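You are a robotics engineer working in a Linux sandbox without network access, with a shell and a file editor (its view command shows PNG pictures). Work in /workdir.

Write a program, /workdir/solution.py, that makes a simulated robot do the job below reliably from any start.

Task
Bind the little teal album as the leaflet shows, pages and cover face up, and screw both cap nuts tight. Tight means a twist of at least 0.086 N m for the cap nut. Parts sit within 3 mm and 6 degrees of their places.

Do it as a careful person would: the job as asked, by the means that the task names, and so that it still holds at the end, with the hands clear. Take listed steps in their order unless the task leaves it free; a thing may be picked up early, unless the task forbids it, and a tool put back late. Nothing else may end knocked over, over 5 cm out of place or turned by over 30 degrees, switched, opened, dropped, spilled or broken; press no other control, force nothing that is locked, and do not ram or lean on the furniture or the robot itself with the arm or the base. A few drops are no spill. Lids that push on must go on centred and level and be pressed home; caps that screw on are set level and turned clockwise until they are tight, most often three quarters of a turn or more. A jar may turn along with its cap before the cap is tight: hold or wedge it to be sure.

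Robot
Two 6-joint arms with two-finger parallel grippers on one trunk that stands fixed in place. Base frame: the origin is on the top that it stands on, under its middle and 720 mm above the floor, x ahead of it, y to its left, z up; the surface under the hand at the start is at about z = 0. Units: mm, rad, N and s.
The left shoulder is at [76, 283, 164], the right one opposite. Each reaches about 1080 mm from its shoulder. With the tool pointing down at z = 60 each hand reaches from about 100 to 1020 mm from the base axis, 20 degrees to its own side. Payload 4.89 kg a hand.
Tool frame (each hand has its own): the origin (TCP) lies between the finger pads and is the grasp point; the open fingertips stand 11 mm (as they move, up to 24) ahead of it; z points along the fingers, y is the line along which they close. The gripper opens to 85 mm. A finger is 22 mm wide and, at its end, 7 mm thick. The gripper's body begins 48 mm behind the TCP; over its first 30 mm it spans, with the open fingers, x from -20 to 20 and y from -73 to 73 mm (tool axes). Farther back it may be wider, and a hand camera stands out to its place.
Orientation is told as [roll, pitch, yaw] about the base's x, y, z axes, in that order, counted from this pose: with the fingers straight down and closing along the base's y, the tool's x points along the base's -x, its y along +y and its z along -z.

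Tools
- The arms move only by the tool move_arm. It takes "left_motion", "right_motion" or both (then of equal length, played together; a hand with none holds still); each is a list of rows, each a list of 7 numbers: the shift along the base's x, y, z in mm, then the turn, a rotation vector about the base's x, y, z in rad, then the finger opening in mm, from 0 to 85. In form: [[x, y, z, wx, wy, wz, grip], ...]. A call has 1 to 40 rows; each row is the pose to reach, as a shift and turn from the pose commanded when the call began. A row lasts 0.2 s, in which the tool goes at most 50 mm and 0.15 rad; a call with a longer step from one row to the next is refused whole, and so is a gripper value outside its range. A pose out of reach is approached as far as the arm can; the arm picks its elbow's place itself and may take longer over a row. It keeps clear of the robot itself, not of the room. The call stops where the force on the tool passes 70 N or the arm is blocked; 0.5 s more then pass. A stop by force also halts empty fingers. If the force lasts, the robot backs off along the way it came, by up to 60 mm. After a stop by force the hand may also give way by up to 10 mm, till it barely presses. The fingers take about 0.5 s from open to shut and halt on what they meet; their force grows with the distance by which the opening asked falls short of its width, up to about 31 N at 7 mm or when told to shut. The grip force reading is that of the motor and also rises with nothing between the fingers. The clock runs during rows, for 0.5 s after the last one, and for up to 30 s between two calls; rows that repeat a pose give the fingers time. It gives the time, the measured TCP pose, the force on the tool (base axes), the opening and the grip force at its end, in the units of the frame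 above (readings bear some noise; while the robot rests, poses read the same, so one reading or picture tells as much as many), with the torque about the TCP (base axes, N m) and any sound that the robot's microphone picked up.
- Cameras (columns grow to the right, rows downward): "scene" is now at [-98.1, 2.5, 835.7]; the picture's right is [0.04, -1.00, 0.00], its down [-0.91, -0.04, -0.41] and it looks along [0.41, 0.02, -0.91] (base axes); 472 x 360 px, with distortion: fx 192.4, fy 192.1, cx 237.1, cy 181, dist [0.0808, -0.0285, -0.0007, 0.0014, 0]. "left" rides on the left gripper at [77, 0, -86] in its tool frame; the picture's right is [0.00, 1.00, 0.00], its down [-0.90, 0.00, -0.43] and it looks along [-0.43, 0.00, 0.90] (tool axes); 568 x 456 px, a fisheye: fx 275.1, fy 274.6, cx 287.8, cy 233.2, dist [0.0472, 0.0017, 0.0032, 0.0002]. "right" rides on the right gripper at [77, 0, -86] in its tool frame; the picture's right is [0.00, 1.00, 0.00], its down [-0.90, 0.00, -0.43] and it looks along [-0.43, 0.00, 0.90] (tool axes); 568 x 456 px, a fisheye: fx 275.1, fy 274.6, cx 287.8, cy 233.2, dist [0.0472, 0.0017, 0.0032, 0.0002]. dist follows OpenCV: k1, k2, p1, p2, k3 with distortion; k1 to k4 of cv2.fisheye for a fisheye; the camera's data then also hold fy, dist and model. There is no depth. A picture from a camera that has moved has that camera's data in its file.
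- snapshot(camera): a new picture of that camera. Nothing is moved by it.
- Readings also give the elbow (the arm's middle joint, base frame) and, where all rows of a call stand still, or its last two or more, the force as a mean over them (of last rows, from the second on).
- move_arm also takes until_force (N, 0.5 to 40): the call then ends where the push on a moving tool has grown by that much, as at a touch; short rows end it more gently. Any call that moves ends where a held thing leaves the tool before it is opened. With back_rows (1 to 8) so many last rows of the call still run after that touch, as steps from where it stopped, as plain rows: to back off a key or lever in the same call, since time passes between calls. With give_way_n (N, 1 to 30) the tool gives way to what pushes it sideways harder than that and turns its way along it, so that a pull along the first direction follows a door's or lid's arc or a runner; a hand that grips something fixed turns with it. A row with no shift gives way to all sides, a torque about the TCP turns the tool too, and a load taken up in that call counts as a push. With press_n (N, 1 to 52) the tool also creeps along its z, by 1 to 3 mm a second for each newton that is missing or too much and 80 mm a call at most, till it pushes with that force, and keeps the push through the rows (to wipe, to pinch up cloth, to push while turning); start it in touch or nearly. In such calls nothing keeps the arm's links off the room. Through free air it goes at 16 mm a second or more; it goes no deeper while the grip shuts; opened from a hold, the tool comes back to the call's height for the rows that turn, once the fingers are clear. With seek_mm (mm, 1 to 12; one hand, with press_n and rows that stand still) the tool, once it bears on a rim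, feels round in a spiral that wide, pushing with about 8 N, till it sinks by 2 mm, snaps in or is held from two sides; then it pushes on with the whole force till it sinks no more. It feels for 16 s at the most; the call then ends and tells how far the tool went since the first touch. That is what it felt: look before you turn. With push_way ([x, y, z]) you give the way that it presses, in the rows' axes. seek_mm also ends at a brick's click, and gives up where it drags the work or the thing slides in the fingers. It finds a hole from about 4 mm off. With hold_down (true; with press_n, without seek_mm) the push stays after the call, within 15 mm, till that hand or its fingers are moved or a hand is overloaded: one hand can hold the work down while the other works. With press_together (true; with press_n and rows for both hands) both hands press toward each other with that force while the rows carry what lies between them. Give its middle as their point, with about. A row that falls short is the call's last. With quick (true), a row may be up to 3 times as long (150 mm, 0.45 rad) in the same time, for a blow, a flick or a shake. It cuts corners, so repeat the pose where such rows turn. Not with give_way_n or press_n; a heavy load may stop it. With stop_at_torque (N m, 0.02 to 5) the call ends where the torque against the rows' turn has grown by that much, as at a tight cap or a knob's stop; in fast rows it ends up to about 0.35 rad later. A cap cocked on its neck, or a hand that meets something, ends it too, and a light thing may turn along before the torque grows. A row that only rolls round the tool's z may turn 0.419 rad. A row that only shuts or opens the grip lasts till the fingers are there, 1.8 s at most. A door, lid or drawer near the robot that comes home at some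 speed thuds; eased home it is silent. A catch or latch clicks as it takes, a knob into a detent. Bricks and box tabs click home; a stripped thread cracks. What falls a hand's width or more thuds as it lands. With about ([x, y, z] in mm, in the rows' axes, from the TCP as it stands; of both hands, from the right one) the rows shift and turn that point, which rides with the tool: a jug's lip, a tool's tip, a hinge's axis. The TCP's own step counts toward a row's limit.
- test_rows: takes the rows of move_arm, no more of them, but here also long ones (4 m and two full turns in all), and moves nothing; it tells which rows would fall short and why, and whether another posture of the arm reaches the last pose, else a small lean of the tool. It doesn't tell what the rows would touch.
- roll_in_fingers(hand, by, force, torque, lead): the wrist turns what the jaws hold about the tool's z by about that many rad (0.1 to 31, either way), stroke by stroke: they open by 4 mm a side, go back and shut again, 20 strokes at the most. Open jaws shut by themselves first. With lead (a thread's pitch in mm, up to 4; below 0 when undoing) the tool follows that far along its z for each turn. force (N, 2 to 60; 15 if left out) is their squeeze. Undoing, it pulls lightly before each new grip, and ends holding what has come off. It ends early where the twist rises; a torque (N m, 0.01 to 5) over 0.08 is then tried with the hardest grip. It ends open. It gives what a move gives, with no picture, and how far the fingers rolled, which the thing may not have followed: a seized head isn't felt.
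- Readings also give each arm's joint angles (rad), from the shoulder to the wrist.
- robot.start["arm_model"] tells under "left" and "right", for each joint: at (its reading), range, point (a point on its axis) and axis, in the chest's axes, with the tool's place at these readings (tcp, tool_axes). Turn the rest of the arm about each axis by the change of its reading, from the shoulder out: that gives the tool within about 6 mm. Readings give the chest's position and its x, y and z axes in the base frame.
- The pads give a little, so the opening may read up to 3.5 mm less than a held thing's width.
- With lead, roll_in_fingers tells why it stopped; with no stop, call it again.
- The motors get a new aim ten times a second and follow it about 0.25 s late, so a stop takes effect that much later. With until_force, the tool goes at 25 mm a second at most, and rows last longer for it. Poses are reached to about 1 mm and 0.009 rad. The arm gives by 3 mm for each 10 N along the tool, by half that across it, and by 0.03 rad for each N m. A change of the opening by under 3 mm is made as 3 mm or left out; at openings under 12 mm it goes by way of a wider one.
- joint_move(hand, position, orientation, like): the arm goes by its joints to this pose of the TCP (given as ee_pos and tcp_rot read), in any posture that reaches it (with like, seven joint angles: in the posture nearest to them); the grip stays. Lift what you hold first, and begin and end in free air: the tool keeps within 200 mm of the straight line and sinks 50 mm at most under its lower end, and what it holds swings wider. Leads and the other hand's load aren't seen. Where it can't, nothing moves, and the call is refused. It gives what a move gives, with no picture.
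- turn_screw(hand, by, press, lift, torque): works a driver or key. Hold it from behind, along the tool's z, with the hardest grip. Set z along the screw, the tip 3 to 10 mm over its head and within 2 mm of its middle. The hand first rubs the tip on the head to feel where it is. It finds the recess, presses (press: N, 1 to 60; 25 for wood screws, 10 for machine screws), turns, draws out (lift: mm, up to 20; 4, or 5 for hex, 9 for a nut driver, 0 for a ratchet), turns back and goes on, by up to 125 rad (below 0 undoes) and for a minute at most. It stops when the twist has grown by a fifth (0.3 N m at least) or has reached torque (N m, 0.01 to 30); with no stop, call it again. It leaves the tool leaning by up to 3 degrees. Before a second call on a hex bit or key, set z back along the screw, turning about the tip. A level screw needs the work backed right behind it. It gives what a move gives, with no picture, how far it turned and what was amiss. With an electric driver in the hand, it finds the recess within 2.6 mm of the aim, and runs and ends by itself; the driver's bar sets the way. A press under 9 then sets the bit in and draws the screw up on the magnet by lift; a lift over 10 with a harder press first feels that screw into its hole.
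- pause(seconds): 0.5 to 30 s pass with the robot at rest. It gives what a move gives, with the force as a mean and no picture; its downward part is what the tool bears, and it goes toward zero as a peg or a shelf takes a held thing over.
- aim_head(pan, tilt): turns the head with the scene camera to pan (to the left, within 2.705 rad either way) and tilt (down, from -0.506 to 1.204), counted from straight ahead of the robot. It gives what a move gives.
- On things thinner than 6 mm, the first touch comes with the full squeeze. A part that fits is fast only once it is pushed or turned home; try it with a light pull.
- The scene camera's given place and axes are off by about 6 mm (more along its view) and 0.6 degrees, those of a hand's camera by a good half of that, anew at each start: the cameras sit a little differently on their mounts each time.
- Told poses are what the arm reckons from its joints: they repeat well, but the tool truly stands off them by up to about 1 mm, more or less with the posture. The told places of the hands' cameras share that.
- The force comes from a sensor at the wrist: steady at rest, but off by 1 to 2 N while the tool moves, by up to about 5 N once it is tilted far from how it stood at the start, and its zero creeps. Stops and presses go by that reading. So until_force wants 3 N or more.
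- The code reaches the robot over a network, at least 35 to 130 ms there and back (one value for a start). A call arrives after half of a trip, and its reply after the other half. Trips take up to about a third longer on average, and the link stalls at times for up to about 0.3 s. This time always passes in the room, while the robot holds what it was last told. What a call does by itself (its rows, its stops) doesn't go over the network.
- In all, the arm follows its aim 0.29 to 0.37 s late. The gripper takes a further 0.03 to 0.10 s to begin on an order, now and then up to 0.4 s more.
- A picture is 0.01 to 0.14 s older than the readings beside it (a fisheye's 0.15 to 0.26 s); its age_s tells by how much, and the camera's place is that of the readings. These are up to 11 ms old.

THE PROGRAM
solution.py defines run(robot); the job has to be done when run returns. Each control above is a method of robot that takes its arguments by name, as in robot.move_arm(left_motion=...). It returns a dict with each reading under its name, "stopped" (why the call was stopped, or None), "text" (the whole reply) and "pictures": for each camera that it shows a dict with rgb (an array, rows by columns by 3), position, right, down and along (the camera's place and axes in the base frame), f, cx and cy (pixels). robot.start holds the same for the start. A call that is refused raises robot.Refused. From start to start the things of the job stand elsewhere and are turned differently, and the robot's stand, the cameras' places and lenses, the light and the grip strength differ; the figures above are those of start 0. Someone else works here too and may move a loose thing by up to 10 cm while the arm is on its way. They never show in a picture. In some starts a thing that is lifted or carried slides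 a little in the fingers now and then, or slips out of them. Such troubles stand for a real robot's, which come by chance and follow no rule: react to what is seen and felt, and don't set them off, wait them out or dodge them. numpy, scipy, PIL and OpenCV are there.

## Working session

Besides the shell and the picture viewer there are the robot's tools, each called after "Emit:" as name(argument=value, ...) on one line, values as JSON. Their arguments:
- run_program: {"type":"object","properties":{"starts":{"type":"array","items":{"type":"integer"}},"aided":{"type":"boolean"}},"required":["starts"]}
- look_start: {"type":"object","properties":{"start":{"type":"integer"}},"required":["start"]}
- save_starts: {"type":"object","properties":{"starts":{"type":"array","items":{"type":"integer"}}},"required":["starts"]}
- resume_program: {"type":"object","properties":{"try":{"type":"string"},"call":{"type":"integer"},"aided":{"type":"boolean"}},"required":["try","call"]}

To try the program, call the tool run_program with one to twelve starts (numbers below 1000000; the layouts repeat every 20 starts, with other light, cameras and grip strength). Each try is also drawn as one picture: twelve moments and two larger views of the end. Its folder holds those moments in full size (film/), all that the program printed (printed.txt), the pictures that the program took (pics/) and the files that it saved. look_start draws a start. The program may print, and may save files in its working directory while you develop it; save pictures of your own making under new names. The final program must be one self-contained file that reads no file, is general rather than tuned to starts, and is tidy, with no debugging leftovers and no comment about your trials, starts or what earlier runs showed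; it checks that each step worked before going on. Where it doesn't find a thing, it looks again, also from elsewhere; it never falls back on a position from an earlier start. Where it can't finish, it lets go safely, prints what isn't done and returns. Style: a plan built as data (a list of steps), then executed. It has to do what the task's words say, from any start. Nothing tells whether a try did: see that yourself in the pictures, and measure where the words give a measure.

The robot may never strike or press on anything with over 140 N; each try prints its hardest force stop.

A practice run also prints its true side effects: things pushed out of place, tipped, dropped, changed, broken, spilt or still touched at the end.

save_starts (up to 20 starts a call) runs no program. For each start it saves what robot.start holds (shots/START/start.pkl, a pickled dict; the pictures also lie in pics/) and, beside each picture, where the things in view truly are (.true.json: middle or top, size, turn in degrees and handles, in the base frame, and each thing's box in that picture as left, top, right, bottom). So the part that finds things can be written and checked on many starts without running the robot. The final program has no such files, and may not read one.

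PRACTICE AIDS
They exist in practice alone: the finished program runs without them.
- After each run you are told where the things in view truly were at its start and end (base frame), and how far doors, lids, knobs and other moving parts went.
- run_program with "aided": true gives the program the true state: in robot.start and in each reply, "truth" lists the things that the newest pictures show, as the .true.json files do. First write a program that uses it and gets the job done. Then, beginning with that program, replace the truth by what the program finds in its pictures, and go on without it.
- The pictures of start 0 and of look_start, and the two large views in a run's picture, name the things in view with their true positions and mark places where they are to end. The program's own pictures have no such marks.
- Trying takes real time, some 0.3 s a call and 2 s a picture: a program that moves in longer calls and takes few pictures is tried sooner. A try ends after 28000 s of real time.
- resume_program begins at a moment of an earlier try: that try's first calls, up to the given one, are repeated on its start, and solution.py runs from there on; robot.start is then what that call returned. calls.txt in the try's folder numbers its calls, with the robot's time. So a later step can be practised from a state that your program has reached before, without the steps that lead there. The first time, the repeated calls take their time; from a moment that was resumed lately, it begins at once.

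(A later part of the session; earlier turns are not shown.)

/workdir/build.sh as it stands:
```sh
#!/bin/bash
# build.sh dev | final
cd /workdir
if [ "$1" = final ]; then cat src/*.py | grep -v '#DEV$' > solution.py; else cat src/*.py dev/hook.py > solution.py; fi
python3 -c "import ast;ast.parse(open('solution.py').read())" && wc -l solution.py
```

```bash
cd /workdir && ./build.sh dev && wc -l src/*.py && cat src/10_geometry.py src/20_vision.py
```

```text
1699 solution.py
  228 src/10_geometry.py
  260 src/20_vision.py
  191 src/30_finding.py
  178 src/40_hand.py
  267 src/50_bench.py
  509 src/60_job.py
 1633 total
"""Bind the teal album: stack its leaves on the two posts and screw the cap nuts tight.

Everything is located with the hand cameras, by fitting the parts' known outlines to the
pictures. Lengths are in mm and angles in rad; a pose is a 4 x 4 matrix in the base frame.
"""
import itertools
import re
from collections import Counter
from dataclasses import dataclass
from functools import cache, cached_property

import cv2
import numpy as np
from scipy.spatial.transform import Rotation


class Mishap(Exception):
    """Something went amiss that another try may put right."""


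# ---------------------------------------------------------------- geometry

UP = np.array([0.0, 0.0, 1.0])
FINGERS_DOWN = np.diag([-1.0, 1.0, -1.0])
inverse = np.linalg.inv


def frame(origin=(0, 0, 0), axes=np.eye(3)):
    pose = np.eye(4)
    pose[:3, :3], pose[:3, 3] = axes, origin
    return pose


def placed(pose, points):
    """Points given in a pose's own axes, in the outer frame."""
    return np.asarray(points, float) @ pose[:3, :3].T + pose[:3, 3]


def turn(vector):
    return Rotation.from_rotvec(vector).as_matrix()


def turn_between(first, second):
    return Rotation.from_matrix(second[:3, :3] @ first[:3, :3].T).as_rotvec()


def shifted(pose, shift):
    return frame(pose[:3, 3] + shift, pose[:3, :3])


def at_height(pose, z):
    return frame((pose[0, 3], pose[1, 3], z), pose[:3, :3])


def level(origin, heading):
    return frame(origin, turn(UP * heading))


def unit(vectors):
    return vectors / (np.linalg.norm(vectors, axis=-1, keepdims=True) + 1e-12)


def wrapped(angle):
    return (angle + np.pi) % (2 * np.pi) - np.pi


def lean_to(direction):
    """The smallest turn that takes the vertical to this direction."""
    return unit(np.cross(UP, direction)) * np.arccos(np.clip(direction[2], -1, 1))


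def tilt_of(pose):
    return float(np.arccos(min(1.0, abs(pose[2, 2]))))


def heading_of(pose):
    return float(np.arctan2(pose[1, 0], pose[0, 0]))


def tool_pose(origin, yaw, lean=(0, 0, 0)):
    """Fingers down, then leaned, then turned about the vertical."""
    return frame(origin, turn(UP * yaw) @ turn(lean) @ FINGERS_DOWN)


def yaw_and_lean(tool):
    lean = lean_to(-tool[:3, 2])
    yaw = heading_of(turn(-lean) @ tool[:3, :3] @ FINGERS_DOWN)
    return yaw, turn(-UP * yaw) @ lean


def advanced(tool, distance):
    return tool @ frame((0, 0, distance))


def grid(*axes):
    return np.array(list(itertools.product(*axes)), float)


def ring(count):
    angles = np.arange(count) * 2 * np.pi / count
    return np.stack([np.cos(angles), np.sin(angles), 0 * angles], 1)


@dataclass
class Box:
    pose: np.ndarray
    half: np.ndarray

    @staticmethod
    def spanning(pose, x, y, z):
        limits = np.array([x, y, z], float)
        return Box(pose @ frame(limits.mean(1)), np.ptp(limits, axis=1) / 2)

    def distance(self, points):
        """Distance of the points from the box, negative inside it."""
        beyond = np.abs(placed(inverse(self.pose), points)) - self.half
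        return np.linalg.norm(np.maximum(beyond, 0), axis=-1) + np.minimum(beyond.max(-1), 0)

    def widened(self, margin):
        return Box(self.pose, self.half + (margin, margin, 0))

    def corners(self):
        return placed(self.pose, grid((-1, 1), (-1, 1), (-1, 1)) * self.half)

    def entry(self, starts, rays):
        """After how many ray lengths each ray enters the box; infinite where it misses."""
        starts, rays = placed(inverse(self.pose), starts), rays @ self.pose[:3, :3] + 1e-9
        first, second = (-self.half - starts) / rays, (self.half - starts) / rays
        enter, leave = np.minimum(first, second).max(-1), np.maximum(first, second).min(-1)
        return np.where((enter < leave) & (enter > 0), enter, np.inf)


# ---------------------------------------------------------------- the kit

@dataclass(frozen=True)
class Kind:
    """A part's shape. Its frame lies in the middle of its top face: x along it, y toward
    the spine, z up. Its tint is its colour as seen beside the grey of the board; `pallor`
    tells how far its edges show by brightness rather than by colour. A round part has
    `bevels`: how far below its top and above its foot its wall ends."""
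    name: str
    length: float
    width: float
    thickness: float
    tint: tuple
    pallor: float
    hole_y: float = None
    relief: float = 0.0
    bevels: tuple = None


BACK = Kind("back cover", 134, 57, 3, (-0.59, 0.02, -0.03), 0.1)
FRONT = Kind("front cover", 134, 57, 3, (-0.59, 0.02, -0.03), 0.15, hole_y=20)
YELLOW = Kind("yellow page", 130, 56, 2, (0.22, -0.90, 0.41), 0.4, hole_y=20, relief=3)
PINK = Kind("pink page", 130, 56, 2, (0.33, 0.05, 0.50), 0.6, hole_y=20, relief=3)
CREAM = Kind("cream page", 130, 56, 2, (0.11, -0.16, 0.72), 1.0, hole_y=20)
SPACER = Kind("spacer strip", 130, 14, 3, (0.25, -0.32, 0.27), 0.7, hole_y=0)
NUT = Kind("cap nut", 18, 18, 12, (0.32, -1.15, -0.15), 1.0, bevels=(3.5, 1.5))
POST = Kind("post", 5, 5, 9, (0.25, -1.0, 0.1), 1.0, bevels=(0.0, 0.0))
BOARD = Kind("board", 880, 240, 6, (0.0, 0.0, 0.0), 0.3)

HOLE_X, HOLE_RADIUS = 40.0, 3.1
POST_Y, POST_HEIGHT = 20.0, 24.0
NUT_DOME, THREAD_PITCH = NUT.bevels[0], 0.8
LEAFLET_LENGTH, LEAFLET_DEPTH, LEAFLET_HEIGHT, LEAFLET_LEAN = 420.0, 193.0, 300.0, 0.44

# The board's make: where the back cover sits in its frame, and its rests (x, y, length).
JIG_Y = -40.0
RESTS = [(side * x, 55, 50) for side in (-1, 1) for x in (120, 220)] + [
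    (-290, 45, 50), (-390, 45, 50), (280, -50, 50), (380, -50, 50),
    (290, 50, 12), (390, 50, 12), (-120, -50, 12), (-220, -50, 12)]
REST_WIDTH, REST_HEIGHT = 8.0, 10.0


@dataclass(eq=False)
class Part:
    kind: Kind
    pose: np.ndarray
    score: float = 0.0
    failures: int = 0

    @property
    def middle(self):
        return self.pose[:3, 3]

    def box(self):
        kind = self.kind
        return Box.spanning(self.pose, (-kind.length / 2, kind.length / 2),
                            (-kind.width / 2, kind.width / 2), (-kind.thickness, kind.relief))

    def underside(self):
        kind = self.kind
        if kind is NUT:
            return placed(self.pose, ring(12) * kind.width / 2 - UP * kind.thickness)
        return placed(self.pose, grid(np.linspace(-0.5, 0.5, 27) * kind.length,
                                      np.linspace(-0.5, 0.5, 9) * kind.width, [-kind.thickness]))

    def holes(self):
        return placed(self.pose, grid((-HOLE_X, HOLE_X), [self.kind.hole_y], [0]))


# ---------------------------------------------------------------- the gripper

FINGER_WIDTH, FINGER_THICKNESS = 22.0, 7.0


def tip_reach(opening):
    """How far the fingertips stand ahead of the TCP: they swing on an arc."""
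    return np.sqrt(53.5 ** 2 - ((opening - 14) / 2) ** 2) - 29.4


@cache
def finger_points(opening):
    """Points on the fingers' tips and outer sides, in the tool frame."""
    gap, tip = opening / 2, tip_reach(opening)
    across = np.linspace(-0.5, 0.5, 5) * FINGER_WIDTH
    profile = ((0, 0), (FINGER_THICKNESS / 2, 0), (FINGER_THICKNESS, 0), (11, 14), (15, 24), (21, 34))
    return np.array([(x, side * (gap + out), tip - back)
                     for side in (-1, 1) for out, back in profile for x in across])


BODY_POINTS = np.vstack([
    grid((-20, 20), (-73, -40, 40, 73), (-45, -75)),
    grid((60, 100), (-22, 22), (-72, -115)),
    grid((-42, 0, 42), (-42, 0, 42), (-100, -160, -220, -280)),
])


# ---------------------------------------------------------------- pictures

def tint_of(rgb, grey):
    """Redness, blueness and brightness of colours, as logs relative to the board's grey."""
    logs = np.log((np.maximum(rgb, 0) + 4) / (grey + 4))
    return np.stack([logs[..., 0] - logs[..., 1], logs[..., 2] - logs[..., 1], logs.mean(-1)], -1)


def likeness(tints, kind):
    """From 0 to 1: how much these tints look like that kind of part."""
    red, blue, _ = kind.tint
    spread = (0.07 + 0.2 * abs(red), 0.07 + 0.3 * abs(blue),
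              1.0 if kind.bevels else 0.22 if kind is CREAM else 0.4)
    return np.exp(-0.5 * (((tints - kind.tint) / spread) ** 2).sum(-1))


class Eye:
    """A hand camera: where it sits on the tool, as told and in truth, and its colour cast."""

    def __init__(self, mount):
        self.mount = mount
        self.error = np.eye(4)
        self.grey, self.doubt = np.array([95.0, 105.0, 113.0]), 0.22

    def learn_grey(self, views):
        self.grey, self.doubt = np.median([view.grey for view in views], 0), 0.08


def told_camera(picture):
    axes = np.stack([picture["right"], picture["down"], picture["along"]], 1)
    return frame(picture["position"], Rotation.from_matrix(axes).as_matrix())


class View:
    """One picture from a hand camera."""

    def __init__(self, picture, eye, opening):
        self.rgb = np.asarray(picture["rgb"], np.float32)
        self.told = told_camera(picture)
        self.focal = np.array([picture["f"], picture["fy"]])
        self.centre = np.array([picture["cx"], picture["cy"]])
        self.lens = np.r_[np.asarray(picture["dist"], float)[3::-1], 1.0]
        self.eye, self.opening = eye, opening

    @cached_property
    def grey(self):
        """The board's colour in this picture: the commonest dull colour below the camera."""
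        _, colours, seen = self.plan(BOARD.thickness, 4, 160)
        red, blue, bright = tint_of(colours[seen], self.eye.grey).T
        dull = colours[seen][(np.abs(red) < self.eye.doubt) & (np.abs(blue) < 0.8 * self.eye.doubt) & (np.abs(bright) < 0.6)]
        return np.median(dull, 0) if len(dull) > 200 else self.eye.grey

    @property
    def camera(self):
        return self.told @ self.eye.error

    @property
    def tool(self):
        return self.told @ inverse(self.eye.mount)

    def project(self, points):
        local = placed(inverse(self.camera), points)
        angle = np.arctan2(np.linalg.norm(local[..., :2], axis=-1), local[..., 2])
        radius = angle * np.polyval(self.lens, angle ** 2)
        return self.centre + self.focal * unit(local[..., :2]) * radius[..., None]

    def pixels(self, spots):
        spots = np.atleast_2d(np.asarray(spots, np.float32).T).T
        sheet = spots.reshape(-1, spots.shape[-2], 2)
        found = cv2.remap(self.rgb, sheet, None, cv2.INTER_CUBIC, borderMode=cv2.BORDER_REPLICATE)
        return found.reshape(*spots.shape[:-1], 3)

    def colours(self, points):
        return self.pixels(self.project(points))

    def sees(self, points, screens=()):
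        """Which points lie in the picture, not hidden by the gripper or the given boxes."""
        spots = self.project(points)
        size = np.array(self.rgb.shape[1::-1])
        seen = ((spots > 4) & (spots < size - 5)).all(-1)
        seen &= np.linalg.norm((spots - self.centre) / self.focal, axis=-1) < 1.08
        eye = self.camera[:3, 3]
        for box in [*self.gripper(), *screens]:
            seen &= box.entry(eye, points - eye) >= 1
        return seen

    def facing(self, pose):
        """How squarely the face at this pose is turned to the camera, from -1 to 1."""
        return unit(self.camera[:3, 3] - pose[:3, 3]) @ pose[:3, 2]

    def gripper(self):
        tool, gap, tip = self.tool, self.opening / 2 + 0.8, tip_reach(self.opening)
        boxes = [Box.spanning(tool, (-22, 22), (-45, 45), (-120, -54))]
        for side in (-1, 1):
            for x, y, z in ((12.5, (gap, gap + 8), (tip - 15, tip + 1.5)),
                            (12.5, (gap, gap + 14), (tip - 42, tip - 15)),
                            (21, (gap, gap + 33), (tip - 62, tip - 36)),
                            (21, (min(gap, 18), 75), (-70, tip - 50))):
                boxes.append(Box.spanning(tool, (-x, x), side * np.array(y), z))
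        return boxes

    def plan(self, z, step, reach=260):
        """The picture redrawn from straight above on a level plane: points, colours, seen."""
        offsets = np.arange(-reach, reach + step, step)
        x, y = np.meshgrid(offsets + self.camera[0, 3], offsets + self.camera[1, 3])
        points = np.stack([x, y, np.full_like(x, z)], -1)
        return points, self.colours(points), self.sees(points)


# ---------------------------------------------------------------- fitting outlines

def flat_outline(kind):
    """Points on the top face's rim and holes, the way out of the face at each, and which
    side (0 to 3) or hole (4, 5) each belongs to."""
    points, outward, groups = [], [], []
    along = np.linspace(-1, 1, 32) * (kind.length / 2 - 3)
    across = np.linspace(-1, 1, 14 if kind.width > 20 else 6) * (kind.width / 2 - 2.5)
    for index, side in enumerate((-1, 1)):
        rims = [(grid(along, [side * kind.width / 2], [0]), [0, side, 0], index),
                (grid([side * kind.length / 2], across, [0]), [side, 0, 0], 2 + index)]
        if kind.hole_y is not None:
            rims.append((ring(12) * HOLE_RADIUS + [side * HOLE_X, kind.hole_y, 0], -ring(12), 4 + index))
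        for rim, way, group in rims:
            points.append(rim)
            outward.append(np.broadcast_to(way, rim.shape))
            groups.append(np.full(len(rim), group))
    return np.concatenate(points), np.concatenate(outward), np.concatenate(groups)


def round_outline(kind, eye):
    """A round part's silhouette from this place (in its own frame): points, way out, way along."""
    radius, top, bottom = kind.width / 2, -kind.bevels[0], kind.bevels[1] - kind.thickness
    wall_seen = ring(32) @ eye > radius
    points, along = [], []
    for z, face_seen in ((top, eye[2] > top), (bottom, eye[2] < bottom)):
        rim = ring(32)[wall_seen != face_seen]
        points.append(rim * radius + UP * z)
        along.append(np.cross(UP, rim))
    distance = np.hypot(*eye[:2])
    if distance > 4 * radius:
        for side in (-1, 1):
            angle = np.arctan2(eye[1], eye[0]) + side * np.arccos(radius / distance)
            points.append(grid([radius * np.cos(angle)], [radius * np.sin(angle)],
                               np.linspace(bottom + 1.5, top - 1.5, 5)))
            along.append(np.tile(UP, (5, 1)))
    points = np.concatenate(points)
    return points, unit(points - UP * (top + bottom) / 2), np.concatenate(along)


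def outline(kind, pose, view):
    """A part's outline in the base frame. Where a side face shows, the edge is blurred:
    `blur` is that face's width in pixels."""
    eye = placed(inverse(pose), view.camera[:3, 3])
    if kind.bevels:
        points, outward, along = round_outline(kind, eye)
        groups, blur = np.zeros(len(points), int), np.zeros(len(points))
    else:
        points, outward, groups = flat_outline(kind)
        along = np.cross(UP, outward)
        facing = np.maximum(0, ((eye - points) * outward).sum(1))
        blur = kind.thickness * view.focal[0] * facing / ((eye - points) ** 2).sum(1)
        points = points - UP * (0.3 * kind.thickness * (facing > 0))[:, None]
    return placed(pose, points), outward @ pose[:3, :3].T, along @ pose[:3, :3].T, groups, blur


def find_edges(view, kind, points, outward, along, reach):
    """Look up to `reach` pixels across each outline point for the place where the part's
    colour ends. Gives those places, the directions looked along and the contrast there."""
    spots = view.project(points)
    tangent = unit(view.project(points + 0.1 * along) - spots)
    normal = tangent[:, ::-1] * [1, -1]
    normal *= np.sign(((view.project(points + 0.1 * outward) - spots) * normal).sum(1))[:, None]
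    steps = np.arange(-reach - 3, reach + 3.1, 0.25)
    line = spots[:, None] + steps[:, None] * normal[:, None]
    profile = sum(view.pixels(line + k * tangent[:, None]) for k in (-1, 0, 1)) / 3
    like = likeness(tint_of(profile, view.grey), kind)[:, steps < reach - 2.5]
    own = like >= 0.7 * np.percentile(like, 85)
    if kind.bevels:
        profile = 300 * (profile + 2) / (profile + 2).sum(-1, keepdims=True)
    grey = unit(view.grey)
    profile = profile - (1 - kind.pallor) * (profile @ grey)[..., None] * grey
    colour = np.median(profile[:, steps < reach - 2.5][own], 0)
    away = np.linalg.norm(profile - colour, axis=-1)
    middle = np.arange(12, len(steps) - 12)
    score = (away[:, middle + 4] - away[:, middle - 4]) \
        / (1 + (away[:, middle - 10] / (0.22 * np.linalg.norm(colour))) ** 4) \
        * np.exp(-0.5 * (steps[middle] / (1.2 * reach)) ** 2)
    best, rows = middle[score.argmax(1)], np.arange(len(points))
    near = profile[rows[:, None], best[:, None] + np.arange(-12, 13)]
    away = np.linalg.norm(near - near[:, 1:5].mean(1, keepdims=True), axis=-1)
    rise = away[:, 10:-4] - away[:, 4:-10]
    peak = rise[:, 1:-1].argmax(1) + 1
    before, at, after = rise[rows, peak - 1], rise[rows, peak], rise[rows, peak + 1]
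    fraction = np.clip(0.5 * (before - after) / np.minimum(before - 2 * at + after, -1e-6), -1, 1)
    offset = steps[best] + 0.25 * (peak - 5 + fraction)
    return spots + offset[:, None] * normal, normal, np.minimum(at, 2 * score.max(1))


@dataclass
class Fit:
    """An outline laid on pictures. `support` is the share of its visible points that met
    an edge, overall and for each side and hole; `seen` is the share of it in view."""
    pose: np.ndarray
    support: float
    sides: np.ndarray
    seen: float


FIXED = 1e-4
LOOSE = (6.0, 6.0, 6.0, 0.2, 0.2, 0.2)
LYING = (10.0, 10.0, FIXED, FIXED, FIXED, 0.1)
HELD = (0.5, 0.3, 0.4, 0.01, 0.005, 0.008)
SLIDING = (6.0, 0.4, 6.0, 0.03, 0.2, 0.01)
THREADED = (0.4, 0.4, 3.0, 0.05, 0.03, 0.008)


def fit_outline(kind, pose, views, reaches=(8, 5, 3, 2), freedom=LOOSE, screens=(), eye=None):
    """Move the pose till the part's outline lies on the edges in all views. `freedom` is how
    far it may be off, along and about its own axes. With `eye`, that camera's mounting is
    fitted too. Shiny brass looks larger or smaller with the light, so its size is left free."""
    freedom, swell = ((*freedom[:3], FIXED, FIXED, FIXED), 1.0) if kind.bevels else (freedom, FIXED)
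    stiffness = 1 / np.r_[freedom, [5.0] * 3 + [0.01] * 3 if eye else [1e-6] * 6, swell] ** 2
    travel, axes = np.zeros(13), pose[:3, :3]
    for reach in reaches:
        rows, misses, contrasts, groups, blurs, total = [], [], [], [], [], 0
        for view in views:
            points, outward, along, group, blur = outline(kind, pose, view)
            seen = view.sees(points, screens)
            total = max(total, len(points))
            if seen.sum() < 6:
                continue
            points = points[seen]
            edges, normal, contrast = find_edges(view, kind, points, outward[seen], along[seen], reach)
            spots, camera = view.project(points), view.camera
            slope = np.stack([((view.project(points + 0.05 * axis) - spots) * normal).sum(1) / 0.05
                              for axis in np.eye(3)], 1)
            rows.append(np.hstack([slope @ axes, np.cross(points - pose[:3, 3], slope) @ axes, -slope @ camera[:3, :3],
                                   -np.cross(points - camera[:3, 3], slope) @ camera[:3, :3], np.ones((len(points), 1))]))
            misses.append(((edges - spots) * normal).sum(1) - travel[12])
            contrasts.append(contrast)
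            groups.append(group[seen])
            blurs.append(blur[seen])
        if not rows:
            return Fit(pose, 0.0, np.zeros(6), 0.0)
        seen = max(map(len, rows)) / total
        rows, misses, contrasts, groups, blurs = map(np.concatenate, (rows, misses, contrasts, groups, blurs))
        trust, step = np.clip((contrasts - 4) / 16, 0, 1) / (1 + blurs ** 2), np.zeros(13)
        for scale in np.geomspace(reach, 0.25 * reach, 8):
            weight = 2 * trust / (1 + ((misses - rows @ step) / (scale + 0.3 * blurs)) ** 2) ** 2
            step = np.linalg.solve((rows.T * weight) @ rows + np.diag(stiffness),
                                   (rows.T * weight) @ misses - stiffness * travel)
        travel += step
        pose = frame(pose[:3, 3] + axes @ step[:3], turn(axes @ step[3:6]) @ pose[:3, :3])
        if eye:
            eye.error = eye.error @ frame(step[6:9], turn(step[9:12]))
    met = (np.abs(misses - rows @ step) < 0.9 + 0.4 * blurs) & (contrasts > 7) & (abs(travel[12]) < 1.6)
    sides = np.array([met[groups == k].mean() if (groups == k).sum() > 2 else np.nan for k in range(6)])
    return Fit(pose, float(met.mean()), sides, seen)
```

```bash
cd /workdir && cat src/30_finding.py src/40_hand.py
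```

```text
# ---------------------------------------------------------------- finding parts

PLAN_STEP = 2.0
PLAN_HEIGHT = 13.0


def peaks(scores, spacing, count, floor):
    """Row and column of the highest local maxima."""
    tops = cv2.dilate(scores, np.ones((spacing, spacing), np.uint8))
    found = np.argwhere((scores >= tops) & (scores > floor))
    return [tuple(spot) for spot in found[np.argsort(-scores[tuple(found.T)])][:count]]


def mean_under(image, mask):
    return cv2.filter2D(image, -1, (mask / mask.sum()).astype(np.float32), borderType=cv2.BORDER_CONSTANT)


def patch_hints(kind, points, like):
    """Poses at which a patch of the part's colour and size stands out from what is round it."""
    offsets = np.arange(-42, 43) * PLAN_STEP
    x, y = np.meshgrid(offsets, offsets)
    headings = [0.0] if kind is NUT else np.arange(36) * np.pi / 36
    scores = []
    for heading in headings:
        cos, sin = np.cos(heading), np.sin(heading)
        beyond = np.maximum(np.abs(x * cos + y * sin) - kind.length / 2, np.abs(y * cos - x * sin) - kind.width / 2)
        if kind is NUT:
            beyond = np.hypot(x, y) - kind.width / 2
        scores.append(mean_under(like, beyond < -1) - 1.2 * mean_under(like, (beyond > 3) & (beyond < 10)))
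    best, which = np.max(scores, 0), np.argmax(scores, 0)
    return [Part(kind, level(points[spot] + UP * NUT_DOME * (kind is NUT), headings[which[spot]]), best[spot])
            for spot in peaks(best, 11, 4, 0.1)]


def hole_hints(points, like, brightness):
    """Poses of a strip between two dark holes: on wood, its colour does not show it."""
    depth = cv2.GaussianBlur(brightness, None, 2.5) - cv2.GaussianBlur(brightness, None, 0.6)
    scores = depth * cv2.GaussianBlur(like, None, 2.0)
    hints = []
    for first, second in itertools.combinations(peaks(scores, 7, 25, 0.015), 2):
        span = points[second] - points[first]
        line = np.linspace(first, second, 24)[3:-3].round().astype(int)
        between = np.percentile(like[tuple(line.T)], 25)
        if abs(np.linalg.norm(span) - 2 * HOLE_X) < 12 and between > 0.3:
            hints.append(Part(SPACER, level(points[first] + span / 2, np.arctan2(span[1], span[0])),
                              4 * between * min(scores[first], scores[second])))
    return sorted(hints, key=lambda hint: -hint.score)[:3]


def hints_in(view, kind):
    points, colours, seen = view.plan(PLAN_HEIGHT, PLAN_STEP)
    tints = tint_of(colours, view.grey).astype(np.float32)
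    like = (likeness(tints, kind) * seen).astype(np.float32)
    hints = patch_hints(kind, points, like)
    if kind is SPACER:
        hints += hole_hints(points, like, tints[..., 2].copy())
    return hints


def face_marks(kind):
    """Points of the top face that bear its plain colour, and points that must not."""
    if kind is NUT:
        return grid((-5, -2.5, 0, 2.5, 5), (-5, -2.5, 0, 2.5, 5), [-1]), np.zeros((0, 3))
    along = (-60, -52, -28, -20, -12, -4, 4, 12, 20, 28, 52, 60)
    if kind is SPACER:
        return grid(along, (-3, 3), [0]), grid((-HOLE_X, HOLE_X), [0], [-0.5])
    plain, marks = grid(along, (16, 23), [0]), grid((-HOLE_X, HOLE_X), [POST_Y], [0])
    middle = grid((-24, -12, 0, 12, 24), (-18, -9, 0), [0])
    if kind is BACK:
        return middle, grid((-HOLE_X, HOLE_X), [POST_Y], (POST_HEIGHT - 6, POST_HEIGHT - 2))
    if kind is FRONT:
        return plain, np.vstack([marks, marks, middle])
    if kind.relief:
        return plain, np.vstack([marks, grid((-40, 0, 40), (-16, -2), [kind.relief])])
    return plain, marks


def face_match(kind, pose, views, screens=()):
    """From 0 to 1: how well the face at this pose shows the part's colour and print."""
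    plain, marks = (placed(pose, points) for points in face_marks(kind))
    matches = []
    for view in views:
        seen = view.sees(plain, screens)
        if seen.mean() < 0.3 or view.facing(pose) < 0.3:
            continue
        tints = tint_of(view.colours(plain[seen]), view.grey)
        own, spread = np.median(tints, 0), (0.16, 0.2, 0.35)
        if kind is NUT:
            shine = np.ptp(np.percentile(tints[:, 2], (20, 80)))
            match = min(1.0, shine / 0.35) * min(1.0, 1.2 * np.mean(tints[:, 1] < 0.5 * own[1]))
        else:
            match = np.mean(np.linalg.norm((tints - own) / spread, axis=1) < 1)
        match *= min(1.0, 2 * np.sqrt(likeness(own, kind)))
        shown = marks[view.sees(marks, screens)] if len(marks) else marks
        if len(shown):
            tints = tint_of(view.colours(shown), view.grey)
            match *= 0.3 + 0.7 * np.mean(np.clip(np.linalg.norm((tints - own) / spread, axis=1) - 0.3, 0, 1))
        matches.append(match)
    return float(np.mean(matches)) if matches else 0.0


def nearest_views(pose, views, count=3):
    showing = [view for view in views if view.sees(placed(pose, grid((-8, 8), (-8, 8), [0]))).mean() > 0.6]
    return sorted(showing, key=lambda view: np.linalg.norm(view.camera[:3, 3] - pose[:3, 3]))[:count]


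def measured(kind, pose, views, reaches=(8, 5, 3, 2), freedom=LOOSE, screens=()):
    """The part fitted to the views from this first guess, with a score from 0 to 1."""
    fit = fit_outline(kind, pose, views, reaches, freedom, screens)
    return Part(kind, fit.pose, fit.support * face_match(kind, fit.pose, views, screens) * min(1.0, 2 * fit.seen))


def in_fingers(expected, view):
    """The held part as the view shows it: where it is expected, unless it has plainly slid."""
    kind = expected.kind

    def fitted(pose, reaches, freedom):
        fit = fit_outline(kind, pose, [view], reaches, freedom)
        return Part(kind, fit.pose, float(np.nanmean(fit.sides)))
    best = steady = fitted(expected.pose, (2.5, 2), HELD)
    pivot = frame(placed(view.tool, (0, 0, tip_reach(view.opening) - 3)), view.tool[:3, :3])
    slides = grid((0, -7, 7, -15, 15), [0] if kind is NUT else (0, -0.12, 0.12, -0.26, 0.26, -0.45, 0.45))
    for shift, pitch in sorted(slides, key=lambda slide: abs(slide[0]) + 50 * abs(slide[1])):
        if best.score > 0.76:
            break
        guess = pivot @ frame((shift, 0, 0), turn((0, pitch, 0))) @ inverse(pivot) @ expected.pose
        slid = fitted(fitted(guess, (9, 6, 4, 3), SLIDING).pose, (2, 2), SLIDING)
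        if slid.score > max(best.score, steady.score + 0.12, 0.55):
            best = slid
    return best


def examined(hint, views):
    """The best of the ways in which the part could lie at this hint."""
    kind, views = hint.kind, nearest_views(hint.pose, views, 1 if hint.kind is BACK else 3)
    if kind is NUT:
        turns = [(0, 0, 0)]
    elif kind is SPACER:
        turns = [(0, 0, 0), (0, 0.25, 0), (0, -0.25, 0), (0.9, 0, 0), (-0.9, 0, 0)]
    else:
        turns = [(0, 0, 0), (0, 0, np.pi)]
    best = Part(kind, hint.pose)
    for vector in turns:
        part = measured(kind, hint.pose @ frame(axes=turn(vector)), views, (9, 7, 5, 3, 2))
        if part.score > best.score and -3 < part.middle[2] < 45:
            best = part
        if best.score > 0.8:
            break
    return best


def same_place(first, second):
    local = placed(inverse(first.pose), second.middle)
    return abs(local[0]) < 0.4 * first.kind.length + 5 and abs(local[1]) < 0.5 * first.kind.width + 2 \
        and (first.kind is NUT or abs(first.pose[:3, 0] @ second.pose[:3, 0]) > 0.9)


def find(kind, views):
    """All parts of that kind in the views, the surest first."""
    hints = sorted((hint for view in views for hint in hints_in(view, kind)), key=lambda hint: -hint.score)
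    found = []
    for hint in hints[:16]:
        if not any(part.score > 0.7 and same_place(part, hint) for part in found):
            found.append(examined(hint, views))
    parts = []
    for part in sorted(found, key=lambda part: -part.score):
        if part.score > 0.1 and not any(same_place(other, part) for other in parts):
            parts.append(part)
    return parts


def find_leaflet(board, views):
    """The middle of the leaflet's foot: a pale strip on the wood behind the board."""
    x, y = np.meshgrid(np.arange(-380, 381, 2.0), np.arange(BOARD.width / 2 + 2, 290, 2.0))
    points = placed(board, np.stack([x, y, np.full_like(x, 2 - BOARD.thickness)], -1))
    pale = []
    for view in views:
        tints = tint_of(view.colours(points), view.grey)
        paleness = np.clip((tints[..., 1] - tints[..., 0] + 0.46) / 0.14, 0, 1)
        pale.append(np.where(view.sees(points), paleness, 1.0))
    pale = np.sort(pale, 0)[:2].mean(0).astype(np.float32)
    along, behind = np.meshgrid(np.abs(np.arange(-115, 116) * 2.0), np.arange(-15, 16) * 2.0)
    end, strip = LEAFLET_LENGTH / 2, behind > 0
    scores = mean_under(pale, strip & (along < end)) + mean_under(pale, strip & (along < end) & (along > end - 20)) \
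        - mean_under(pale, strip & (along > end)) - mean_under(pale, ~strip & (behind > -10) & (along < end))
    row, column = np.unravel_index(scores.argmax(), scores.shape)
    if scores[row, column] < 0.7:
        return None
    return board @ frame((x[row, column], y[row, column], -BOARD.thickness))


# ---------------------------------------------------------------- the hands

WRIST_BEHIND, WRIST_OFFSET, WRIST_LINK = 242.0, 134.0, 100.0
WRIST_NEAREST, FOLD_NEAREST = 205.0, 156.0
WRIST_SWEEP = 2.85
HARDEST_GRIP = 60.0


class Hand:
    """One arm with its gripper and camera."""

    def __init__(self, robot, name):
        self.robot, self.name = robot, name
        self.side = 1 if name == "left" else -1
        self.base = np.array(robot.start["arm_model"][name]["point"][0][:2])
        self.shoulder_height = robot.start["chest position"][2]
        self.reply = robot.start
        self.bias = np.zeros(3)
        self.aim = self.pose
        self.grip = 85.0
        self.eye = Eye(inverse(self.pose) @ told_camera(robot.start["pictures"][name]))
        self.sightings = []
        self.jig = None     # the back cover's pose, as this hand measures it
        self.load = None    # the part in the fingers, with its pose in the tool frame

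    def reading(self, what):
        return self.reply[f"{self.name}_{what}"]

    @property
    def pose(self):
        axes = Rotation.from_euler("xyz", self.reading("tcp_rot")).as_matrix() @ FINGERS_DOWN
        return frame(self.reading("ee_pos") + self.bias, axes)

    @property
    def opening(self):
        return self.reading("opening")

    def wrist_place(self, tool):
        return tool[:2, 3] - WRIST_BEHIND * tool[:2, 2] - self.base

    def wrist_angle(self, tool):
        """How far the last joint stands from the middle of its range, and the arm's pan."""
        x, y = self.wrist_place(tool)
        pan = np.arctan2(y, x) + self.side * np.arcsin(min(1.0, WRIST_OFFSET / np.hypot(x, y)))
        return wrapped(yaw_and_lean(tool)[0] - pan), pan

    def upright_over(self, spot):
        """The fingers straight down at the spot, with the wrist in the middle of its range."""
        return tool_pose(spot, self.wrist_angle(frame(spot, FINGERS_DOWN))[1])

    def fold(self, tool):
        """The distance from the shoulder to the forearm's end."""
        pan = self.wrist_angle(tool)[1]
        ahead = np.array([np.cos(pan), np.sin(pan), 0])
        end = tool[:3, 3] - WRIST_BEHIND * tool[:3, 2] + WRIST_LINK * unit(np.cross(np.cross(UP, ahead), tool[:3, 2]))
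        return np.hypot(ahead[:2] @ (end[:2] - self.base), end[2] - self.shoulder_height)

    def reaches(self, tool, spare=0.0):
        return np.hypot(*self.wrist_place(tool)) > WRIST_NEAREST + spare and self.fold(tool) > FOLD_NEAREST + spare \
            and abs(self.wrist_angle(tool)[0]) < WRIST_SWEEP - 0.03 * spare

    def hull(self, tool, opening=None):
        """Points round the gripper, the camera and the load, with the tool at this pose."""
        points = [finger_points(self.grip if opening is None else opening), BODY_POINTS]
        return placed(tool, np.vstack(points + ([self.load.box().corners()] if self.load else [])))

    def way(self, start, goal, step, turn_step=0.13):
        """Poses along the straight line, turning the way that the wrist's range allows."""
        yaws = [sum(self.wrist_angle(pose)) for pose in (start, goal)]
        leans = [yaw_and_lean(pose)[1] for pose in (start, goal)]
        angle = np.hypot(yaws[1] - yaws[0], np.linalg.norm(leans[1] - leans[0]))
        shift = goal[:3, 3] - start[:3, 3]
        count = int(np.ceil(max(np.linalg.norm(shift) / step, angle / turn_step, 0.5)))
        return [tool_pose(start[:3, 3] + t * shift, yaws[0] + t * (yaws[1] - yaws[0]),
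                          leans[0] + t * (leans[1] - leans[0])) for t in np.arange(1, count + 1) / count]

    def path(self, goals, step):
        poses = [self.aim]
        for goal in goals:
            poses += self.way(poses[-1], goal, step)
        return poses[1:]

    def rows(self, poses):
        rows, turned = [], np.zeros(3)
        for pose in poses:
            vector = turn_between(self.aim, pose)
            turned = min(vector, vector - 2 * np.pi * unit(vector), key=lambda way: np.linalg.norm(way - turned))
            rows.append([*map(float, pose[:3, 3] - self.aim[:3, 3]), *map(float, turned), float(self.grip)])
        return {f"{self.name}_motion": rows}

    def can_follow(self, goals):
        """Whether the arm can go through these poses without meeting the robot or a joint's end."""
        poses = self.path(goals, 25.0)
        poses = poses[::-int(np.ceil(len(poses) / 40))][::-1]
        return "fall short" not in self.robot.test_rows(**self.rows(poses))["text"]

    def play(self, poses, **options):
        """Run through the poses. Gives the reason for a stop, or None."""
        while poses:
            count = 1
            while count < min(len(poses), 40) and np.linalg.norm(turn_between(self.aim, poses[count])) < 2.7:
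                count += 1
            self.reply = self.robot.move_arm(**self.rows(poses[:count]), **options)
            self.aim, poses = poses[count - 1], poses[count:]
            miss = self.pose[:3, 3] - self.aim[:3, 3]
            if self.reply["stopped"] or np.linalg.norm(miss) > 6:
                self.aim = self.pose
                return self.reply["stopped"] or "fell short"
            if not options and np.linalg.norm(miss) < 1.5:
                self.aim = frame(self.aim[:3, 3] + 0.3 * miss,
                                 turn(0.3 * turn_between(self.aim, self.pose)) @ self.aim[:3, :3])
        return None

    def move(self, *goals, grip=None, step=40.0):
        """Move through free air and come to rest."""
        self.grip = self.grip if grip is None else grip
        poses = self.path(goals, step)
        stopped = self.play(poses + poses[-1:] * 2)
        if stopped:
            raise Mishap(f"the {self.name} hand was stopped: {stopped}")

    def feel(self, goal, force=3.0, step=1.0):
        """Move slowly toward the goal; True if something was touched on the way."""
        stopped = self.play(self.path([goal], step), until_force=force)
        note("feel", stopped and stopped[:70], desc(self.pose), self.reading("force"))  #DEV
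        return stopped is not None

    def settle(self, goal, grip=None):
        """Come down to this pose, and again if the arm stops beside it."""
        nudge = np.zeros(3)
        for _ in range(4):
            self.move(shifted(goal, nudge + UP * 3), shifted(goal, nudge), grip=grip, step=4.0)
            miss = (goal - self.pose)[:3, 3] * (1, 1, 0)
            if np.linalg.norm(miss) < 0.45:
                return
            nudge += 0.5 * miss

    def wipe(self, shift):
        """Move sideways while pressing down on what is under the fingertips."""
        poses = self.path([shifted(self.aim, shift)], 5.0)
        stopped = self.play([self.aim] * 4 + poses + poses[-1:] * 2, press_n=5.0, push_way=[0.0, 0.0, -1.0])
        note("wipe", stopped, desc(self.pose), self.reading("force"))  #DEV
        self.aim = self.pose

    def roll(self, angle, torque):
        """Screw on what stands between the fingers. Gives the angle turned and the torque it withstood."""
        self.reply = self.robot.roll_in_fingers(hand=self.name, by=angle, force=HARDEST_GRIP, torque=torque, lead=THREAD_PITCH)
        self.aim, self.grip, self.load = self.pose, self.opening, None
        stopped = self.reply["stopped"] or ""
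        note("roll", self.reply["fingers rolled"], self.reply["strokes"], torque, stopped, desc(self.pose), self.reply.get("sounds", ""))  #DEV
        slipped = re.search(r"at about ([\d.]+) N m", stopped)
        if stopped and not slipped and "torque asked for" not in stopped:
            raise Mishap(f"the {self.name} hand could not turn the cap nut: {stopped}")
        return self.reply["fingers rolled"], float(slipped[1]) if slipped else torque if stopped else 0.0

        self.grip = opening
        self.play([self.aim] * 4)

    @property
    def holding(self):
        return self.load is not None and self.opening > self.grip + 1.2

    def look(self):
        picture = self.robot.snapshot(camera=self.name)["pictures"][self.name]
        self.sightings.append((shifted(self.pose, -self.bias), told_camera(picture)))
        return View(picture, self.eye, self.opening)

    def reconcile(self):
        """Tie the pose readings to the cameras' told places, which are the steadier of the two."""
        system = np.vstack([np.hstack([tool[:3, :3], np.eye(3)]) for tool, _ in self.sightings])
        gaps = np.concatenate([camera[:3, 3] - tool[:3, 3] for tool, camera in self.sightings])
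        found = np.linalg.solve(system.T @ system + np.diag([0, 0, 0, 0.1, 0.1, 1.0]), system.T @ gaps)
        axes = Rotation.from_matrix([tool[:3, :3].T @ camera[:3, :3] for tool, camera in self.sightings])
        self.eye.mount = frame(found[:3], axes.mean().as_matrix())
        self.aim, self.bias = shifted(self.aim, found[3:] - self.bias), found[3:]
```

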